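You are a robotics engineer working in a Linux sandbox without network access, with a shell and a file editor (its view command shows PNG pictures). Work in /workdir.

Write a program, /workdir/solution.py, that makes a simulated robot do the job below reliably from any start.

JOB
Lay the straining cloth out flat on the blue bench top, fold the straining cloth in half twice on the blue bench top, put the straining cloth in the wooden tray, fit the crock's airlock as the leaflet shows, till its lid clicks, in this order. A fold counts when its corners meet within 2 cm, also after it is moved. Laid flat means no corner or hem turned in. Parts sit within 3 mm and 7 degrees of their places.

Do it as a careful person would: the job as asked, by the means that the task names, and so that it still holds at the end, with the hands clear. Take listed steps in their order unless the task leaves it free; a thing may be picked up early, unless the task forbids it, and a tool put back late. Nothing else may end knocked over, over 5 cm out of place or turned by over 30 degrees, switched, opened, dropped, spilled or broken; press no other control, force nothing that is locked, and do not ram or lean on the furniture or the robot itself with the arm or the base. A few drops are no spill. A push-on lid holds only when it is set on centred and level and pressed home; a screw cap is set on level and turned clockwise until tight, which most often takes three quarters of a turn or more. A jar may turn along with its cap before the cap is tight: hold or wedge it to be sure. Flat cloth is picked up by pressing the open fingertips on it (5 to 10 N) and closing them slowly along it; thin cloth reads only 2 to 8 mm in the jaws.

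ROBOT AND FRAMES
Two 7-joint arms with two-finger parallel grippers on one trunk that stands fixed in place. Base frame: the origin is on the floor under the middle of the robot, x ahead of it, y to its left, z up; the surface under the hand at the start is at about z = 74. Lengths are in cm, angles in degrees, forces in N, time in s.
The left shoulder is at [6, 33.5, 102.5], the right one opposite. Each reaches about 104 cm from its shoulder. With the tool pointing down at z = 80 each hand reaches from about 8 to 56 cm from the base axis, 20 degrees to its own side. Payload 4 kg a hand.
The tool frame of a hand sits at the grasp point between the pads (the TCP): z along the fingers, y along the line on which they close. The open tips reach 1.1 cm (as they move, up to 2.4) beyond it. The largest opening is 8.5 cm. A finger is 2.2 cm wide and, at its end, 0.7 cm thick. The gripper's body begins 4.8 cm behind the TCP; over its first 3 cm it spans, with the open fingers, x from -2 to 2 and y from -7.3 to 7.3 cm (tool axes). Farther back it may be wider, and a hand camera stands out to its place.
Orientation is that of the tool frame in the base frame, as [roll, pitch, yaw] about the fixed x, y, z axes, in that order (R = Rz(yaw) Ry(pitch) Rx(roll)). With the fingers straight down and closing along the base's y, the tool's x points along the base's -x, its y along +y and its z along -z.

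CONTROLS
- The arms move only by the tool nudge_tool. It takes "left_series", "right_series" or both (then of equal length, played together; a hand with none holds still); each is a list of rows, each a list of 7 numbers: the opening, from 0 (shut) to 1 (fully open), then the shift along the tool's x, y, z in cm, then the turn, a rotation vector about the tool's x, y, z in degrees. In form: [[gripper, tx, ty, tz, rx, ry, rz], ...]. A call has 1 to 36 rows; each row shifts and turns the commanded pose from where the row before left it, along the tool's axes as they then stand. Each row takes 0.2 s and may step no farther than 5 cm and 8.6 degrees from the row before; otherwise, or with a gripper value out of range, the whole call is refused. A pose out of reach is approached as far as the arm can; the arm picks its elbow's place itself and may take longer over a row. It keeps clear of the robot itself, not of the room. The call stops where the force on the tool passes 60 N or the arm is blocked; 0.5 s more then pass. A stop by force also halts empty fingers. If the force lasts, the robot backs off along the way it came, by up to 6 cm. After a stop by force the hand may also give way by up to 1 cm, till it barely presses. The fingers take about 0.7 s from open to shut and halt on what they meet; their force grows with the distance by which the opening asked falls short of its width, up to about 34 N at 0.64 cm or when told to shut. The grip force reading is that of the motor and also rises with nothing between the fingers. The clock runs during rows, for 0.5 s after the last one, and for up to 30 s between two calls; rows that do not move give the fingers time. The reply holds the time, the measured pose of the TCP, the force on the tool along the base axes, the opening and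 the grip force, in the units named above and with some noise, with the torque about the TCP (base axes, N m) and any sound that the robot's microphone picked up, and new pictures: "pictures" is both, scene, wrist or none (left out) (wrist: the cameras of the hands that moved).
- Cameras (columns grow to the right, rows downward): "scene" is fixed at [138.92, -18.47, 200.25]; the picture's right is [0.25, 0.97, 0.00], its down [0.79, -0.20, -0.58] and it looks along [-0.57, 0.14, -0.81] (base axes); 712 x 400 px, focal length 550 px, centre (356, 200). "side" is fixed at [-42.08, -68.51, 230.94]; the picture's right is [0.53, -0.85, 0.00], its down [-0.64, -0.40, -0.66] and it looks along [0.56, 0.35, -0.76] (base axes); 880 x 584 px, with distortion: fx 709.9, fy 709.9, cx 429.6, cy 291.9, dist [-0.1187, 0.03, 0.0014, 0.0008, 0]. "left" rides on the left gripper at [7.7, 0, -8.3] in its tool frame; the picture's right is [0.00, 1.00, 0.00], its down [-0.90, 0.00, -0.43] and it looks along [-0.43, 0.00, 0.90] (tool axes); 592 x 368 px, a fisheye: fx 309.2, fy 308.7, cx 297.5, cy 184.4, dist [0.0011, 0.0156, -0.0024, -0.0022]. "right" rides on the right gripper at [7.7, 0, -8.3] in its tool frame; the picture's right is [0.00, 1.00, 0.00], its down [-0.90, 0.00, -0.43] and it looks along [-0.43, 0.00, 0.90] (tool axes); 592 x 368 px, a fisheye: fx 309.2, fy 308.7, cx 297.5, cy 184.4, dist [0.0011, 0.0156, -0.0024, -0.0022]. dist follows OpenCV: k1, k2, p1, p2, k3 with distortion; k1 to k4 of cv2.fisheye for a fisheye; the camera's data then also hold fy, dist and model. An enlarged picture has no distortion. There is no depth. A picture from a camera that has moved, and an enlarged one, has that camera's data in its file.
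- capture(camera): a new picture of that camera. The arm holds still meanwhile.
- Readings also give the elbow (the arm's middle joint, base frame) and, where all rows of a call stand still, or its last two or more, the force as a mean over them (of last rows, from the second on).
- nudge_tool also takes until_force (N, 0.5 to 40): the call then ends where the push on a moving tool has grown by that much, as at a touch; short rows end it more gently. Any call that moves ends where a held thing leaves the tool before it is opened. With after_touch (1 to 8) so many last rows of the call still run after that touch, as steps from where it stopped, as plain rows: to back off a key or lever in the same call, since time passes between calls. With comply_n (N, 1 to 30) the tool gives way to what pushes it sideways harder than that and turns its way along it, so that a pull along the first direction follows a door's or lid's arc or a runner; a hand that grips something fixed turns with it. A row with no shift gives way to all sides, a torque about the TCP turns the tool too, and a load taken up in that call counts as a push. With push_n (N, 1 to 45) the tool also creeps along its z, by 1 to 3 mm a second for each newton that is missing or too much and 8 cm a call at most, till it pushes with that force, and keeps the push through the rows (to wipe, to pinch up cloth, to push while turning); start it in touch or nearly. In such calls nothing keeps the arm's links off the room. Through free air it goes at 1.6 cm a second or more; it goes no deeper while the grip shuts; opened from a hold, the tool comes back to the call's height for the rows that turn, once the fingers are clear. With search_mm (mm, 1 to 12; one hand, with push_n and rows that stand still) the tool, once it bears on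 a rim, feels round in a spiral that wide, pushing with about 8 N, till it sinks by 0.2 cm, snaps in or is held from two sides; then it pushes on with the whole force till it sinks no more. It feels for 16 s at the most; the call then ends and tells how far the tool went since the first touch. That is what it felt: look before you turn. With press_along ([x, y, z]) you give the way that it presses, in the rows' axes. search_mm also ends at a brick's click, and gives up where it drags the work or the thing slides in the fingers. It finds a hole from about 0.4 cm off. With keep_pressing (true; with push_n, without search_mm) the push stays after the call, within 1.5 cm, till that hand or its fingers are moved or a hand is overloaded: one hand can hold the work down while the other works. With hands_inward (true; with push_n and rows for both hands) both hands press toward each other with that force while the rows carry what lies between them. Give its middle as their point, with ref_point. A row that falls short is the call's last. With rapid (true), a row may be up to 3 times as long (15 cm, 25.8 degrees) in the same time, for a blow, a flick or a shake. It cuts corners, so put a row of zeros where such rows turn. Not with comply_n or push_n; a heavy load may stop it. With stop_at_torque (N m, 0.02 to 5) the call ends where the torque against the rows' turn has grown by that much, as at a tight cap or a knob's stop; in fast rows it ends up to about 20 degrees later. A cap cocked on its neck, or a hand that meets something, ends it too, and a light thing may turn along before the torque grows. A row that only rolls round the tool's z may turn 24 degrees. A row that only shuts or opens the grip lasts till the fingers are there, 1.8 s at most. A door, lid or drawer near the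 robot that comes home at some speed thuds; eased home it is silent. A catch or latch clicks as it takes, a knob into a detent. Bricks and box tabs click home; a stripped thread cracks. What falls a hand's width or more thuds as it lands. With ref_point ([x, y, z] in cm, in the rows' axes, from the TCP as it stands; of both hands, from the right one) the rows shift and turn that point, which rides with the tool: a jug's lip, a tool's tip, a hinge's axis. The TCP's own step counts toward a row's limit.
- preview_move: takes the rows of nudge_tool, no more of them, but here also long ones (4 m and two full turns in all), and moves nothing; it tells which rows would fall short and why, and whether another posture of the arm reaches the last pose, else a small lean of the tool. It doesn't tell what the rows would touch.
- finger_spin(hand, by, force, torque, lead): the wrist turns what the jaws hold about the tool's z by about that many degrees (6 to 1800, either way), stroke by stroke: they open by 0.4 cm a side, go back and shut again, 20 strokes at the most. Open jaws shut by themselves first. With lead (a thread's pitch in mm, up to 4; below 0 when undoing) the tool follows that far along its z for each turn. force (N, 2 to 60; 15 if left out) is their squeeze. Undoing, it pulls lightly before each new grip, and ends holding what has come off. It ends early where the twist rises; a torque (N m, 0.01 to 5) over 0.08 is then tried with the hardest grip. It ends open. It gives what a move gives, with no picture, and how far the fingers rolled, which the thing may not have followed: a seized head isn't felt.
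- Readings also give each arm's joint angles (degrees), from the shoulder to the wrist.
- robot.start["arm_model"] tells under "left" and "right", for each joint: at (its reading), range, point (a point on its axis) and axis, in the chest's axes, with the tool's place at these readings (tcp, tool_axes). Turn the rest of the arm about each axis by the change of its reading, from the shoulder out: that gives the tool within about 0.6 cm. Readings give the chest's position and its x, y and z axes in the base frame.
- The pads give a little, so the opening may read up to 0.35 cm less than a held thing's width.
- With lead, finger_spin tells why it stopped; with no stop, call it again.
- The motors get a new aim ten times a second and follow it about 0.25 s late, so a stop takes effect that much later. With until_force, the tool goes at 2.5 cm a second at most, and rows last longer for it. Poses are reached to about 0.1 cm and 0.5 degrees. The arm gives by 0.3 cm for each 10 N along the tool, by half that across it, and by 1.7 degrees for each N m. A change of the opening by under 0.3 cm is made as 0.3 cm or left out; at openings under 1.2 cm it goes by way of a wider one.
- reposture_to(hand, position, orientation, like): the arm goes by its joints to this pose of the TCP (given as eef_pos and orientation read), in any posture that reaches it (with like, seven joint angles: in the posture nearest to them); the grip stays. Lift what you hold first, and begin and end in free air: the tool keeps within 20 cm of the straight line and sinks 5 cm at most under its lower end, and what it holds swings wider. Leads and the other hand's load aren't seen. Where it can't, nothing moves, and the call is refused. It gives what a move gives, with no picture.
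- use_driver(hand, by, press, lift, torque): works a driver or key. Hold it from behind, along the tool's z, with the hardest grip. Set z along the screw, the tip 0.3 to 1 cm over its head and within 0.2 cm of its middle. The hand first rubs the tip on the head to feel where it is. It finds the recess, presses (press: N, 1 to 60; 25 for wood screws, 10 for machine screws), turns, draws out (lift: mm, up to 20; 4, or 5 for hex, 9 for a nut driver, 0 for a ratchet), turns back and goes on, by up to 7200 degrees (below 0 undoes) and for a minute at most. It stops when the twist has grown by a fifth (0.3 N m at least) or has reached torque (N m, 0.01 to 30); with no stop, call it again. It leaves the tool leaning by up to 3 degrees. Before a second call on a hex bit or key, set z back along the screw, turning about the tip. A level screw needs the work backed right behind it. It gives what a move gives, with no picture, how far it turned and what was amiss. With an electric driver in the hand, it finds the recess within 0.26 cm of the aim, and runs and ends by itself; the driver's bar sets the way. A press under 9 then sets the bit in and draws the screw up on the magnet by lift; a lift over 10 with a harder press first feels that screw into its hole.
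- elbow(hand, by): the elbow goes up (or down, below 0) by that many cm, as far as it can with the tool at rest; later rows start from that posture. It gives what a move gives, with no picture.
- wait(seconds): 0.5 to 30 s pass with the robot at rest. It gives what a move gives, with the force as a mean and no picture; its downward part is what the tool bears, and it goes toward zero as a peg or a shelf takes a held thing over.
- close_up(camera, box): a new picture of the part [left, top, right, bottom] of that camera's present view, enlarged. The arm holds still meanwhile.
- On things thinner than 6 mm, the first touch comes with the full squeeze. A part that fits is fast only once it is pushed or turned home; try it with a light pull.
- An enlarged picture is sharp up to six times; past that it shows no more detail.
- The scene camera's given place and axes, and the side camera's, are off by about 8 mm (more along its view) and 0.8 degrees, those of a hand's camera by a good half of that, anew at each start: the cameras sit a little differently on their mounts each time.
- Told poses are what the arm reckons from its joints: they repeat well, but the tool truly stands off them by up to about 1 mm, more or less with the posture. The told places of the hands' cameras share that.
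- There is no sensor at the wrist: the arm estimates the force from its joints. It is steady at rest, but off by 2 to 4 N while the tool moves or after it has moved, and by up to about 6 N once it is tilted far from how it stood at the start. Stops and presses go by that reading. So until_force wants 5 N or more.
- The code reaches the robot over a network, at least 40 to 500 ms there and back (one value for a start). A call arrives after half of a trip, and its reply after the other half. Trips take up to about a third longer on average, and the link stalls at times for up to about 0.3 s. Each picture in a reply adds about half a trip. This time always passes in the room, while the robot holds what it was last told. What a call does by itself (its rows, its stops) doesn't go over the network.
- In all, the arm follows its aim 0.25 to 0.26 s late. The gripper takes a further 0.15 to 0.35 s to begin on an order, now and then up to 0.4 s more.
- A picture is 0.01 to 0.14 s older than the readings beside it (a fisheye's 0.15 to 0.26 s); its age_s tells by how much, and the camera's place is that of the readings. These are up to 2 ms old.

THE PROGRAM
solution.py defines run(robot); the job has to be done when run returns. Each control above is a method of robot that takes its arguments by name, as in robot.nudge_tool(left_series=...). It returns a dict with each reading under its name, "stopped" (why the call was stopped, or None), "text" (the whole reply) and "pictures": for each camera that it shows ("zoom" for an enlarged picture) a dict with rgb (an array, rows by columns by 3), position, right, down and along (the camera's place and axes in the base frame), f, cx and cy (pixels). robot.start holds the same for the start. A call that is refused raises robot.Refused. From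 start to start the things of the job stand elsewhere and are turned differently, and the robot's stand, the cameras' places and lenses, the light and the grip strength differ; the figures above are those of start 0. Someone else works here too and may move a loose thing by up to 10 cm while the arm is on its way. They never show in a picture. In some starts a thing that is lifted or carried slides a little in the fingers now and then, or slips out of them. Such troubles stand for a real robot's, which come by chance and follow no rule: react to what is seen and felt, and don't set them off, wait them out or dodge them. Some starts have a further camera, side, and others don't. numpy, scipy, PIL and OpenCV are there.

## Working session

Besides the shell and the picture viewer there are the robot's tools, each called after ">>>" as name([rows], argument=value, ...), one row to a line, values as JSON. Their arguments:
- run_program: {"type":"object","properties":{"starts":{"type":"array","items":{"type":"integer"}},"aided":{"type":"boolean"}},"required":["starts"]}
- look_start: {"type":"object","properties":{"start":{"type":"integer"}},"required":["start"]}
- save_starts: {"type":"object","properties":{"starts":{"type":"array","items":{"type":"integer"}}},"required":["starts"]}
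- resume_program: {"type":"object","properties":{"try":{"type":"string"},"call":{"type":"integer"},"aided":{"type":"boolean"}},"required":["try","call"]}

Start 0 reads:
time: 0.0
left_eef_pos: [42.64, 17.24, 109.72]
left_orientation: [179.9, -0.1, -179.9]
left_contact_force: [0.0, 0.0, 0.0]
left_ft_torque: [0.0, 0.0, 0.0]
left_finger_gap: 8.52
left_gripper_force: 0.0
left_joint angles: [0.0, 14.2, -30.5, 82.8, 7.2, 85.0, 149.6]
left_elbow: [15.98, 33.62, 143.38]
right_eef_pos: [41.95, -18.85, 108.36]
right_orientation: [179.9, 0.1, 180.0]
right_contact_force: [0.0, 0.0, 0.0]
right_ft_torque: [0.0, 0.0, 0.0]
right_finger_gap: 8.52
right_gripper_force: 0.1
right_joint angles: [-21.2, 18.1, -58.0, 86.8, 15.4, 83.5, 142.7]
right_elbow: [17.41, -38.31, 142.59]
chest position: [-0.01, -0.0, 102.48]
chest axes: [[1.0, 0.0, 0.0], [0.0, 1.0, 0.0], [0.0, 0.0, 1.0]]
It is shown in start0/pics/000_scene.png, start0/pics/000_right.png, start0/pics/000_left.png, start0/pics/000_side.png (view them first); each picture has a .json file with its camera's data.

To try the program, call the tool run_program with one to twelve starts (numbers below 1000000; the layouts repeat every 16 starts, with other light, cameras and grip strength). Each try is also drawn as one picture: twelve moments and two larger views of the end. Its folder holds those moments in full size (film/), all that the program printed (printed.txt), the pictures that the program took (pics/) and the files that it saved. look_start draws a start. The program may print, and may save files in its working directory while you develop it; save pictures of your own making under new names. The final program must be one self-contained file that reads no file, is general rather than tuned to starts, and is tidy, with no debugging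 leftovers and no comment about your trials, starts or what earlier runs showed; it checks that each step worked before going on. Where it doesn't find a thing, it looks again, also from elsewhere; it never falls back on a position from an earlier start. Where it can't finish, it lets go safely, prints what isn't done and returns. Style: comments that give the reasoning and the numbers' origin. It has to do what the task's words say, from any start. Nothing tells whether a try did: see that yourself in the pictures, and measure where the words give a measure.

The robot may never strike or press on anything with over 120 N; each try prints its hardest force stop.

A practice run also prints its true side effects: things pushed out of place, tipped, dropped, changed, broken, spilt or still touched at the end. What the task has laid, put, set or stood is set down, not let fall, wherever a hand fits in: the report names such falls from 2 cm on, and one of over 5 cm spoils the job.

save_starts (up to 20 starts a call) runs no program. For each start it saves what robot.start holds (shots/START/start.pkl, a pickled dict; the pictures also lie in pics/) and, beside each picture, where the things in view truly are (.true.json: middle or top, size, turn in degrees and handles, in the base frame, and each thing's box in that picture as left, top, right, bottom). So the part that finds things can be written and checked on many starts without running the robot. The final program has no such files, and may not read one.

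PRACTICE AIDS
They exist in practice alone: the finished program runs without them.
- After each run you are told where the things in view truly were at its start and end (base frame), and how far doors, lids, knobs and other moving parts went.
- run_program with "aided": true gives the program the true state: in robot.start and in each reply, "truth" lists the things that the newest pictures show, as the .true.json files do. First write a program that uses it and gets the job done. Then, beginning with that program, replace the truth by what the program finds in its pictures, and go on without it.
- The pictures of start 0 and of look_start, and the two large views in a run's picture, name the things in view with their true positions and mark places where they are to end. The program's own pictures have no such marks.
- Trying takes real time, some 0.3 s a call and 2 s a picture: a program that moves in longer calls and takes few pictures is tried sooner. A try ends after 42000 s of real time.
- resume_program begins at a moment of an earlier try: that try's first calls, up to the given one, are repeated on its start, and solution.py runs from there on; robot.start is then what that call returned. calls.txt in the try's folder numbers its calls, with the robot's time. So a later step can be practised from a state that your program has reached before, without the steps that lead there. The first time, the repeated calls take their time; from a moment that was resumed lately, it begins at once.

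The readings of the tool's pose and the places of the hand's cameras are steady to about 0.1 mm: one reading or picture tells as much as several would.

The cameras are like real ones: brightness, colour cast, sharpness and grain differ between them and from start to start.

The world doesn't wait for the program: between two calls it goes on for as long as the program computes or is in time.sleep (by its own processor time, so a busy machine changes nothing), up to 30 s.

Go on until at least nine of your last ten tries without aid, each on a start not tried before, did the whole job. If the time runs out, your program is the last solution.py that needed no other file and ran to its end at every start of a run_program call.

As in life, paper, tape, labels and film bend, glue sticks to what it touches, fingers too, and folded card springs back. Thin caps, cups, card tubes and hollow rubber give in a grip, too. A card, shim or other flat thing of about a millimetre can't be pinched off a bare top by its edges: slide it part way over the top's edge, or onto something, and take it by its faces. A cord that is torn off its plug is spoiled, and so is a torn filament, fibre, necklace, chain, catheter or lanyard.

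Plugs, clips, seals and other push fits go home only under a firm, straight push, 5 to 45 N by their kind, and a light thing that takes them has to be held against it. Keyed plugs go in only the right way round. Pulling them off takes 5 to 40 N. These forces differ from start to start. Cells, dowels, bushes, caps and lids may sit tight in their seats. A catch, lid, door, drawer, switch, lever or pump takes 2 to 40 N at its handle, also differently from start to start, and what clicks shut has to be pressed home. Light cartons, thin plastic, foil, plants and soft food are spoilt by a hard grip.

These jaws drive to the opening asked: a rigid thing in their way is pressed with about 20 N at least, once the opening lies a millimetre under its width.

```bash
cd /workdir; ls -laR . | head -60; for f in start0/pics/*.json; do echo $f; cat $f; echo; done; nproc; free -g; python3 -c "import cv2, scipy, numpy; print(cv2.__version__, scipy.__version__, numpy.__version__)"; pip list 2>/dev/null
```

```text
.:
total 16
drwxr-xr-x  4 agent agent 4096 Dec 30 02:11 .
drwxr-xr-x 22 root  root  4096 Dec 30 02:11 ..
drwxr-xr-x  2 agent agent 4096 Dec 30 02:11 pics
drwxr-xr-x  3 agent agent 4096 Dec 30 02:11 start0

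./pics:
total 8
drwxr-xr-x 2 agent agent 4096 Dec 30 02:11 .
drwxr-xr-x 4 agent agent 4096 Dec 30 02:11 ..

./start0:
total 12
drwxr-xr-x 3 agent agent 4096 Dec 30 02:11 .
drwxr-xr-x 4 agent agent 4096 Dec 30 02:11 ..
drwxr-xr-x 2 agent agent 4096 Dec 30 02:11 pics

./start0/pics:
total 1736
drwxr-xr-x 2 agent agent   4096 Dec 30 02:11 .
drwxr-xr-x 3 agent agent   4096 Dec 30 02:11 ..
-rw-r--r-- 1 agent agent    271 Jan  1  1970 000_left.json
-rw-r--r-- 1 agent agent 293181 Jan  1  1970 000_left.png
-rw-r--r-- 1 agent agent    272 Jan  1  1970 000_right.json
-rw-r--r-- 1 agent agent 319816 Jan  1  1970 000_right.png
-rw-r--r-- 1 agent agent    195 Jan  1  1970 000_scene.json
-rw-r--r-- 1 agent agent 401279 Jan  1  1970 000_scene.png
-rw-r--r-- 1 agent agent    274 Jan  1  1970 000_side.json
-rw-r--r-- 1 agent agent 731297 Jan  1  1970 000_side.png
start0/pics/000_left.json
{"position": [34.98, 17.15, 118.04], "right": [-0.0021, 1.0, -0.0004], "down": [0.9041, 0.0022, 0.4274], "along": [0.4274, 0.0005, -0.9041], "f": 309.2, "cx": 297.5, "cy": 184.4, "fy": 308.7, "dist": [0.0011, 0.0156, -0.0024, -0.0022], "model": "fisheye", "age_s": 0.212}
start0/pics/000_right.json
{"position": [34.22, -18.84, 116.61], "right": [-0.0007, 1.0, -0.0003], "down": [0.9028, 0.0008, 0.4301], "along": [0.4301, 0.0001, -0.9028], "f": 309.2, "cx": 297.5, "cy": 184.4, "fy": 308.7, "dist": [0.0011, 0.0156, -0.0024, -0.0022], "model": "fisheye", "age_s": 0.207}
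start0/pics/000_scene.json
{"position": [138.92, -18.47, 200.25], "right": [0.2481, 0.9687, 0.0], "down": [0.7862, -0.2014, -0.5843], "along": [-0.566, 0.145, -0.8116], "f": 549.5, "cx": 356.0, "cy": 200.0, "age_s": 0.047}
start0/pics/000_side.json
{"position": [-42.08, -68.51, 230.94], "right": [0.5291, -0.8486, 0.0], "down": [-0.6409, -0.3996, -0.6555], "along": [0.5562, 0.3468, -0.7552], "f": 709.9, "cx": 429.6, "cy": 291.9, "fy": 709.9, "dist": [-0.1187, 0.03, 0.0014, 0.0008, 0], "model": "radial", "age_s": 0.015}
2
               total        used        free      shared  buff/cache   available
Mem:               3           0           3           0           0           3
Swap:              0           0           0
4.12.0 1.16.1 2.3.5
```

View /workdir/start0/pics/000_scene.png

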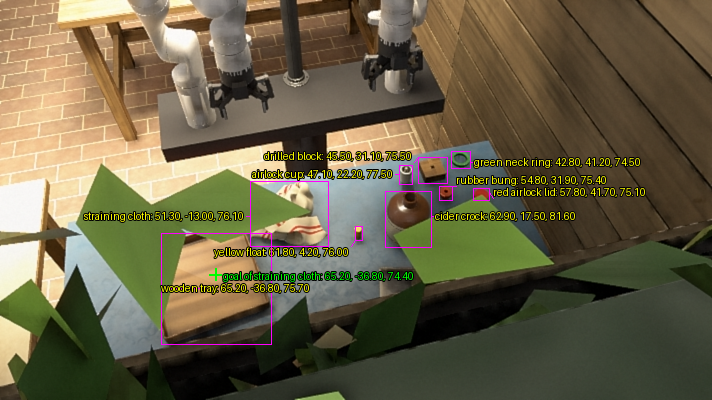

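View /workdir/start0/pics/000_side.png

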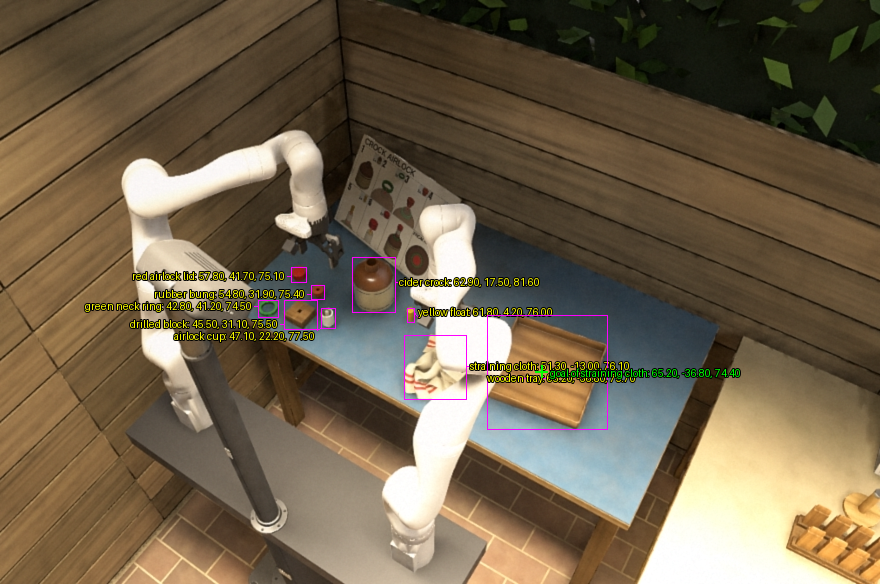

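View /workdir/start0/pics/000_left.png

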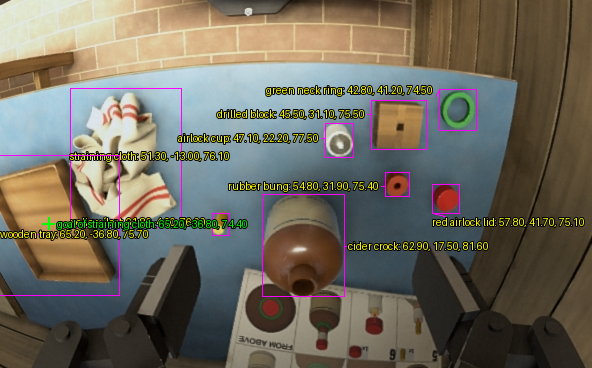

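View /workdir/start0/pics/000_right.png

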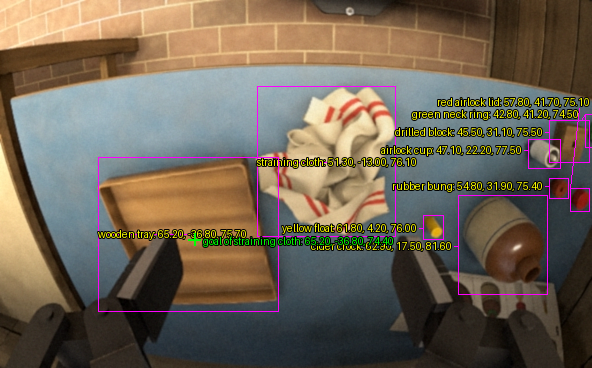

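>>> save_starts(starts=[0,1,2,3,4,5,6,7,8,9,10,11,12,13,14,15])

```text
shots/0: start.pkl, pics/000_scene.true.json, pics/000_right.true.json, pics/000_left.true.json, pics/000_side.true.json
shots/1: start.pkl, pics/000_scene.true.json, pics/000_right.true.json, pics/000_left.true.json, pics/000_side.true.json
shots/2: start.pkl, pics/000_scene.true.json, pics/000_right.true.json, pics/000_left.true.json, pics/000_side.true.json
shots/3: start.pkl, pics/000_scene.true.json, pics/000_right.true.json, pics/000_left.true.json, pics/000_side.true.json
shots/4: start.pkl, pics/000_scene.true.json, pics/000_right.true.json, pics/000_left.true.json, pics/000_side.true.json
shots/5: start.pkl, pics/000_scene.true.json, pics/000_right.true.json, pics/000_left.true.json, pics/000_side.true.json
shots/6: start.pkl, pics/000_scene.true.json, pics/000_right.true.json, pics/000_left.true.json, pics/000_side.true.json
shots/7: start.pkl, pics/000_scene.true.json, pics/000_right.true.json, pics/000_left.true.json, pics/000_side.true.json
shots/8: start.pkl, pics/000_scene.true.json, pics/000_right.true.json, pics/000_left.true.json, pics/000_side.true.json
shots/9: start.pkl, pics/000_scene.true.json, pics/000_right.true.json, pics/000_left.true.json, pics/000_side.true.json
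shots/10: start.pkl, pics/000_scene.true.json, pics/000_right.true.json, pics/000_left.true.json, pics/000_side.true.json
shots/11: start.pkl, pics/000_scene.true.json, pics/000_right.true.json, pics/000_left.true.json, pics/000_side.true.json
shots/12: start.pkl, pics/000_scene.true.json, pics/000_right.true.json, pics/000_left.true.json, pics/000_side.true.json
shots/13: start.pkl, pics/000_scene.true.json, pics/000_right.true.json, pics/000_left.true.json, pics/000_side.true.json
shots/14: start.pkl, pics/000_scene.true.json, pics/000_right.true.json, pics/000_left.true.json, pics/000_side.true.json
shots/15: start.pkl, pics/000_scene.true.json, pics/000_right.true.json, pics/000_left.true.json, pics/000_side.true.json
```

```bash
cd /workdir; ls -R shots/0; cat shots/0/pics/000_left.true.json; echo; python3 -c "
import pickle
d=pickle.load(open('shots/0/start.pkl','rb'))
for k,v in d.items():
    if k=='pictures':
        for kk,vv in v.items(): print(kk,{a:(b if a!='rgb' else b.shape) for a,b in vv.items()})
    else: print(k,v)
"
```

```text
shots/0:
pics
start.pkl

shots/0/pics:
000_left.json
000_left.png
000_left.true.json
000_right.json
000_right.png
000_right.true.json
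000_scene.json
000_scene.png
000_scene.true.json
000_side.json
000_side.png
000_side.true.json
{"time_s": 0.0, "things": [{"name": "straining cloth", "centre": [51.3, -13.0, 76.1], "corners": [[40.0, -9.0, 74.8], [50.7, -24.7, 74.1], [55.4, -24.0, 75.1], [59.3, -3.7, 74.1]], "top_z": 80.2, "own_corners": [[45.2, -5.8, 74.1], [41.4, -16.4, 74.7], [50.7, -24.7, 74.1], [53.1, -5.4, 75.2]], "lies_open": 0.23, "box": [70, 88, 181, 227]}, {"name": "blue bench top", "top": [72.0, -9.9, 74.0], "size": [124.0, 68.0], "yaw": -90.0}, {"name": "wooden tray", "top": [65.2, -36.8, 74.4], "size": [24.4, 25.4], "yaw": -82.0}, {"name": "cider crock", "centre": [62.9, 17.5, 81.6], "size": [11.5, 11.5, 15.2], "yaw": -142.0, "tilt": 0, "foot_top_z": [74.0, 89.2], "box": [262, 194, 344, 296]}, {"name": "green neck ring", "centre": [42.8, 41.2, 74.5], "size": [5.5, 5.5, 1.1], "yaw": -165.0, "tilt": 0, "foot_top_z": [74.0, 75.1], "box": [439, 89, 476, 130]}, {"name": "rubber bung", "centre": [54.8, 31.9, 75.4], "size": [3.5, 3.5, 2.8], "yaw": 72.0, "tilt": 0, "foot_top_z": [74.0, 76.8], "box": [385, 172, 409, 196]}, {"name": "airlock cup", "centre": [47.1, 22.2, 77.5], "size": [3.4, 3.4, 7.0], "yaw": 139.0, "tilt": 0, "foot_top_z": [74.0, 81.0], "box": [325, 123, 353, 157]}, {"name": "yellow float", "centre": [61.8, 4.2, 76.0], "size": [1.8, 1.8, 4.0], "yaw": -25.0, "tilt": 0, "foot_top_z": [74.0, 78.0], "box": [212, 213, 229, 235]}, {"name": "red airlock lid", "centre": [57.8, 41.7, 75.1], "size": [4.1, 4.1, 2.2], "yaw": 44.0, "tilt": 0, "foot_top_z": [74.0, 76.2], "box": [432, 184, 459, 213]}, {"name": "drilled block", "centre": [45.5, 31.1, 75.5], "size": [6.4, 6.4, 3.0], "yaw": -90.0, "tilt": 0, "foot_top_z": [74.0, 77.0], "box": [371, 100, 426, 149]}, {"name": "wooden tray", "centre": [65.2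, -36.8, 75.7], "size": [26.0, 27.0, 3.5], "yaw": -82.0, "tilt": 0, "foot_top_z": [74.0, 77.5], "box": [-12, 155, 119, 295]}]}
stopped None
text time: 0.0
left_eef_pos: [42.64, 17.24, 109.72]
left_orientation: [179.9, -0.1, -179.9]
left_contact_force: [0.0, 0.0, 0.0]
left_ft_torque: [0.0, 0.0, 0.0]
left_finger_gap: 8.52
left_gripper_force: 0.0
left_joint angles: [0.0, 14.2, -30.5, 82.8, 7.2, 85.0, 149.6]
left_elbow: [15.98, 33.62, 143.38]
right_eef_pos: [41.95, -18.85, 108.36]
right_orientation: [179.9, 0.1, 180.0]
right_contact_force: [0.0, 0.0, 0.0]
right_ft_torque: [0.0, 0.0, 0.0]
right_finger_gap: 8.52
right_gripper_force: 0.1
right_joint angles: [-21.2, 18.1, -58.0, 86.8, 15.4, 83.5, 142.7]
right_elbow: [17.41, -38.31, 142.59]
chest position: [-0.01, -0.0, 102.48]
chest axes: [[1.0, 0.0, 0.0], [0.0, 1.0, 0.0], [0.0, 0.0, 1.0]]
time 0.0
left_eef_pos [42.64, 17.24, 109.72]
left_orientation [179.9, -0.1, -179.9]
left_contact_force [0.0, 0.0, 0.0]
left_ft_torque [0.0, 0.0, 0.0]
left_finger_gap 8.52
left_gripper_force 0.0
left_joint angles [0.0, 14.2, -30.5, 82.8, 7.2, 85.0, 149.6]
left_elbow [15.98, 33.62, 143.38]
right_eef_pos [41.95, -18.85, 108.36]
right_orientation [179.9, 0.1, 180.0]
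right_contact_force [0.0, 0.0, 0.0]
right_ft_torque [0.0, 0.0, 0.0]
right_finger_gap 8.52
right_gripper_force 0.1
right_joint angles [-21.2, 18.1, -58.0, 86.8, 15.4, 83.5, 142.7]
right_elbow [17.41, -38.31, 142.59]
chest position [-0.01, -0.0, 102.48]
chest axes [[1.0, 0.0, 0.0], [0.0, 1.0, 0.0], [0.0, 0.0, 1.0]]
scene {'position': array([138.92, -18.47, 200.25]), 'right': array([0.2481, 0.9687, 0.    ]), 'down': array([ 0.7862, -0.2014, -0.5843]), 'along': array([-0.566 ,  0.145 , -0.8116]), 'f': 549.5, 'cx': 356.0, 'cy': 200.0, 'age_s': 0.047, 'rgb': (400, 712, 3)}
right {'position': array([ 34.22, -18.84, 116.61]), 'right': array([-7.e-04,  1.e+00, -3.e-04]), 'down': array([9.028e-01, 8.000e-04, 4.301e-01]), 'along': array([ 4.301e-01,  1.000e-04, -9.028e-01]), 'f': 309.2, 'cx': 297.5, 'cy': 184.4, 'fy': 308.7, 'dist': array([ 0.0011,  0.0156, -0.0024, -0.0022]), 'model': 'fisheye', 'age_s': 0.207, 'rgb': (368, 592, 3)}
left {'position': array([ 34.98,  17.15, 118.04]), 'right': array([-2.1e-03,  1.0e+00, -4.0e-04]), 'down': array([0.9041, 0.0022, 0.4274]), 'along': array([ 4.274e-01,  5.000e-04, -9.041e-01]), 'f': 309.2, 'cx': 297.5, 'cy': 184.4, 'fy': 308.7, 'dist': array([ 0.0011,  0.0156, -0.0024, -0.0022]), 'model': 'fisheye', 'age_s': 0.212, 'rgb': (368, 592, 3)}
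side {'position': array([-42.08, -68.51, 230.94]), 'right': array([ 0.5291, -0.8486,  0.    ]), 'down': array([-0.6409, -0.3996, -0.6555]), 'along': array([ 0.5562,  0.3468, -0.7552]), 'f': 709.9, 'cx': 429.6, 'cy': 291.9, 'fy': 709.9, 'dist': array([-0.1187,  0.03  ,  0.0014,  0.0008,  0.    ]), 'model': 'radial', 'age_s': 0.015, 'rgb': (584, 880, 3)}
arm_model {'left': {'at': [-0.02, 14.2, -30.51, 82.79, 7.19, 85.05, 149.56], 'range': [[-175.0, 175.0], [-126.0, 126.0], [-175.0, 175.0], [2.0, 145.0], [-175.0, 175.0], [-117.0, 117.0], [-175.0, 175.0]], 'point': [[6.0, 33.0, -12.84], [6.0, 33.54, 0.0], [11.16, 34.18, 20.4], [16.01, 33.63, 40.87], [33.61, 22.59, 39.12], [42.71, 17.24, 38.19], [42.68, 17.24, 21.44]], 'axis': [[0.0, 0.0, -1.0], [-0.0003, 1.0, 0.0], [0.2453, 0.0001, 0.9695], [0.4919, 0.8617, -0.1245], [0.8596, -0.5034, -0.0879], [0.5054, 0.8629, 0.0002], [-0.0013, 0.001, -1.0]], 'slides': [False, False, False, False, False, False, False], 'tcp': [42.66, 17.25, 7.24], 'tool_axes': [[-1.0, -0.0016, 0.0013], [-0.0015, 1.0, 0.001], [-0.0013, 0.001, -1.0]]}, 'right': {'at': [-21.17, 18.13, -58.0, 86.79, 15.41, 83.51, 142.74], 'range': [[-175.0, 175.0], [-126.0, 126.0], [-175.0, 175.0], [2.0, 145.0], [-175.0, 175.0], [-117.0, 117.0], [-175.0, 175.0]], 'point': [[6.0, -33.0, -12.84], [5.81, -33.5, 0.0], [11.68, -36.46, 19.99], [17.43, -38.32, 40.16], [33.55, -25.28, 38.0], [41.92, -18.89, 36.82], [41.93, -18.86, 20.08]], 'axis': [[0.0, 0.0, 1.0], [0.3611, 0.9325, 0.0], [-0.2901, 0.1123, -0.9504], [-0.5603, 0.7852, 0.2639], [-0.7909, -0.6018, 0.1113], [-0.6055, 0.7958, -0.0001], [-0.0014, -0.0009, 1.0]], 'slides': [False, False, False, False, False, False, False], 'tcp': [41.95, -18.85, 5.87], 'tool_axes': [[-1.0, -0.0001, -0.0014], [-0.0001, 1.0, 0.0009], [0.0014, 0.0009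, -1.0]]}}
```

```bash
cd /workdir; mkdir -p v; cat > mont.py <<'E'
import sys, cv2, numpy as np
def mont(files, cols, out, scale=1.0, labels=None):
    ims=[cv2.imread(f) if isinstance(f,str) else f for f in files]
    ims=[cv2.resize(i,None,fx=scale,fy=scale,interpolation=cv2.INTER_AREA if scale<1 else cv2.INTER_CUBIC) for i in ims]
    h=max(i.shape[0] for i in ims); w=max(i.shape[1] for i in ims)
    rows=(len(ims)+cols-1)//cols
    M=np.zeros((rows*h,cols*w,3),np.uint8)
    for k,i in enumerate(ims):
        i=i.copy()
        lab=labels[k] if labels else (files[k].split('/')[-1] if isinstance(files[k],str) else str(k))
        cv2.putText(i,str(lab),(4,16),0,0.5,(0,255,255),1)
        M[k//cols*h:k//cols*h+i.shape[0],k%cols*w:k%cols*w+i.shape[1]]=i
    cv2.imwrite(out,M)
if __name__=='__main__':
    mont(sys.argv[4:],int(sys.argv[2]),sys.argv[1],float(sys.argv[3]))
E
python3 -c "
from mont import *
for c in ['scene','side','left','right']:
    for h in (0,1):
        r=range(h*8,h*8+8)
        mont(['shots/%d/pics/000_%s.png'%(i,c) for i in r],3 if c in('left','right') else 3,'v/%s%d.png'%(c,h),0.75 if c=='side' else 1.0,list(r))
"
```

```text
(no output)
```

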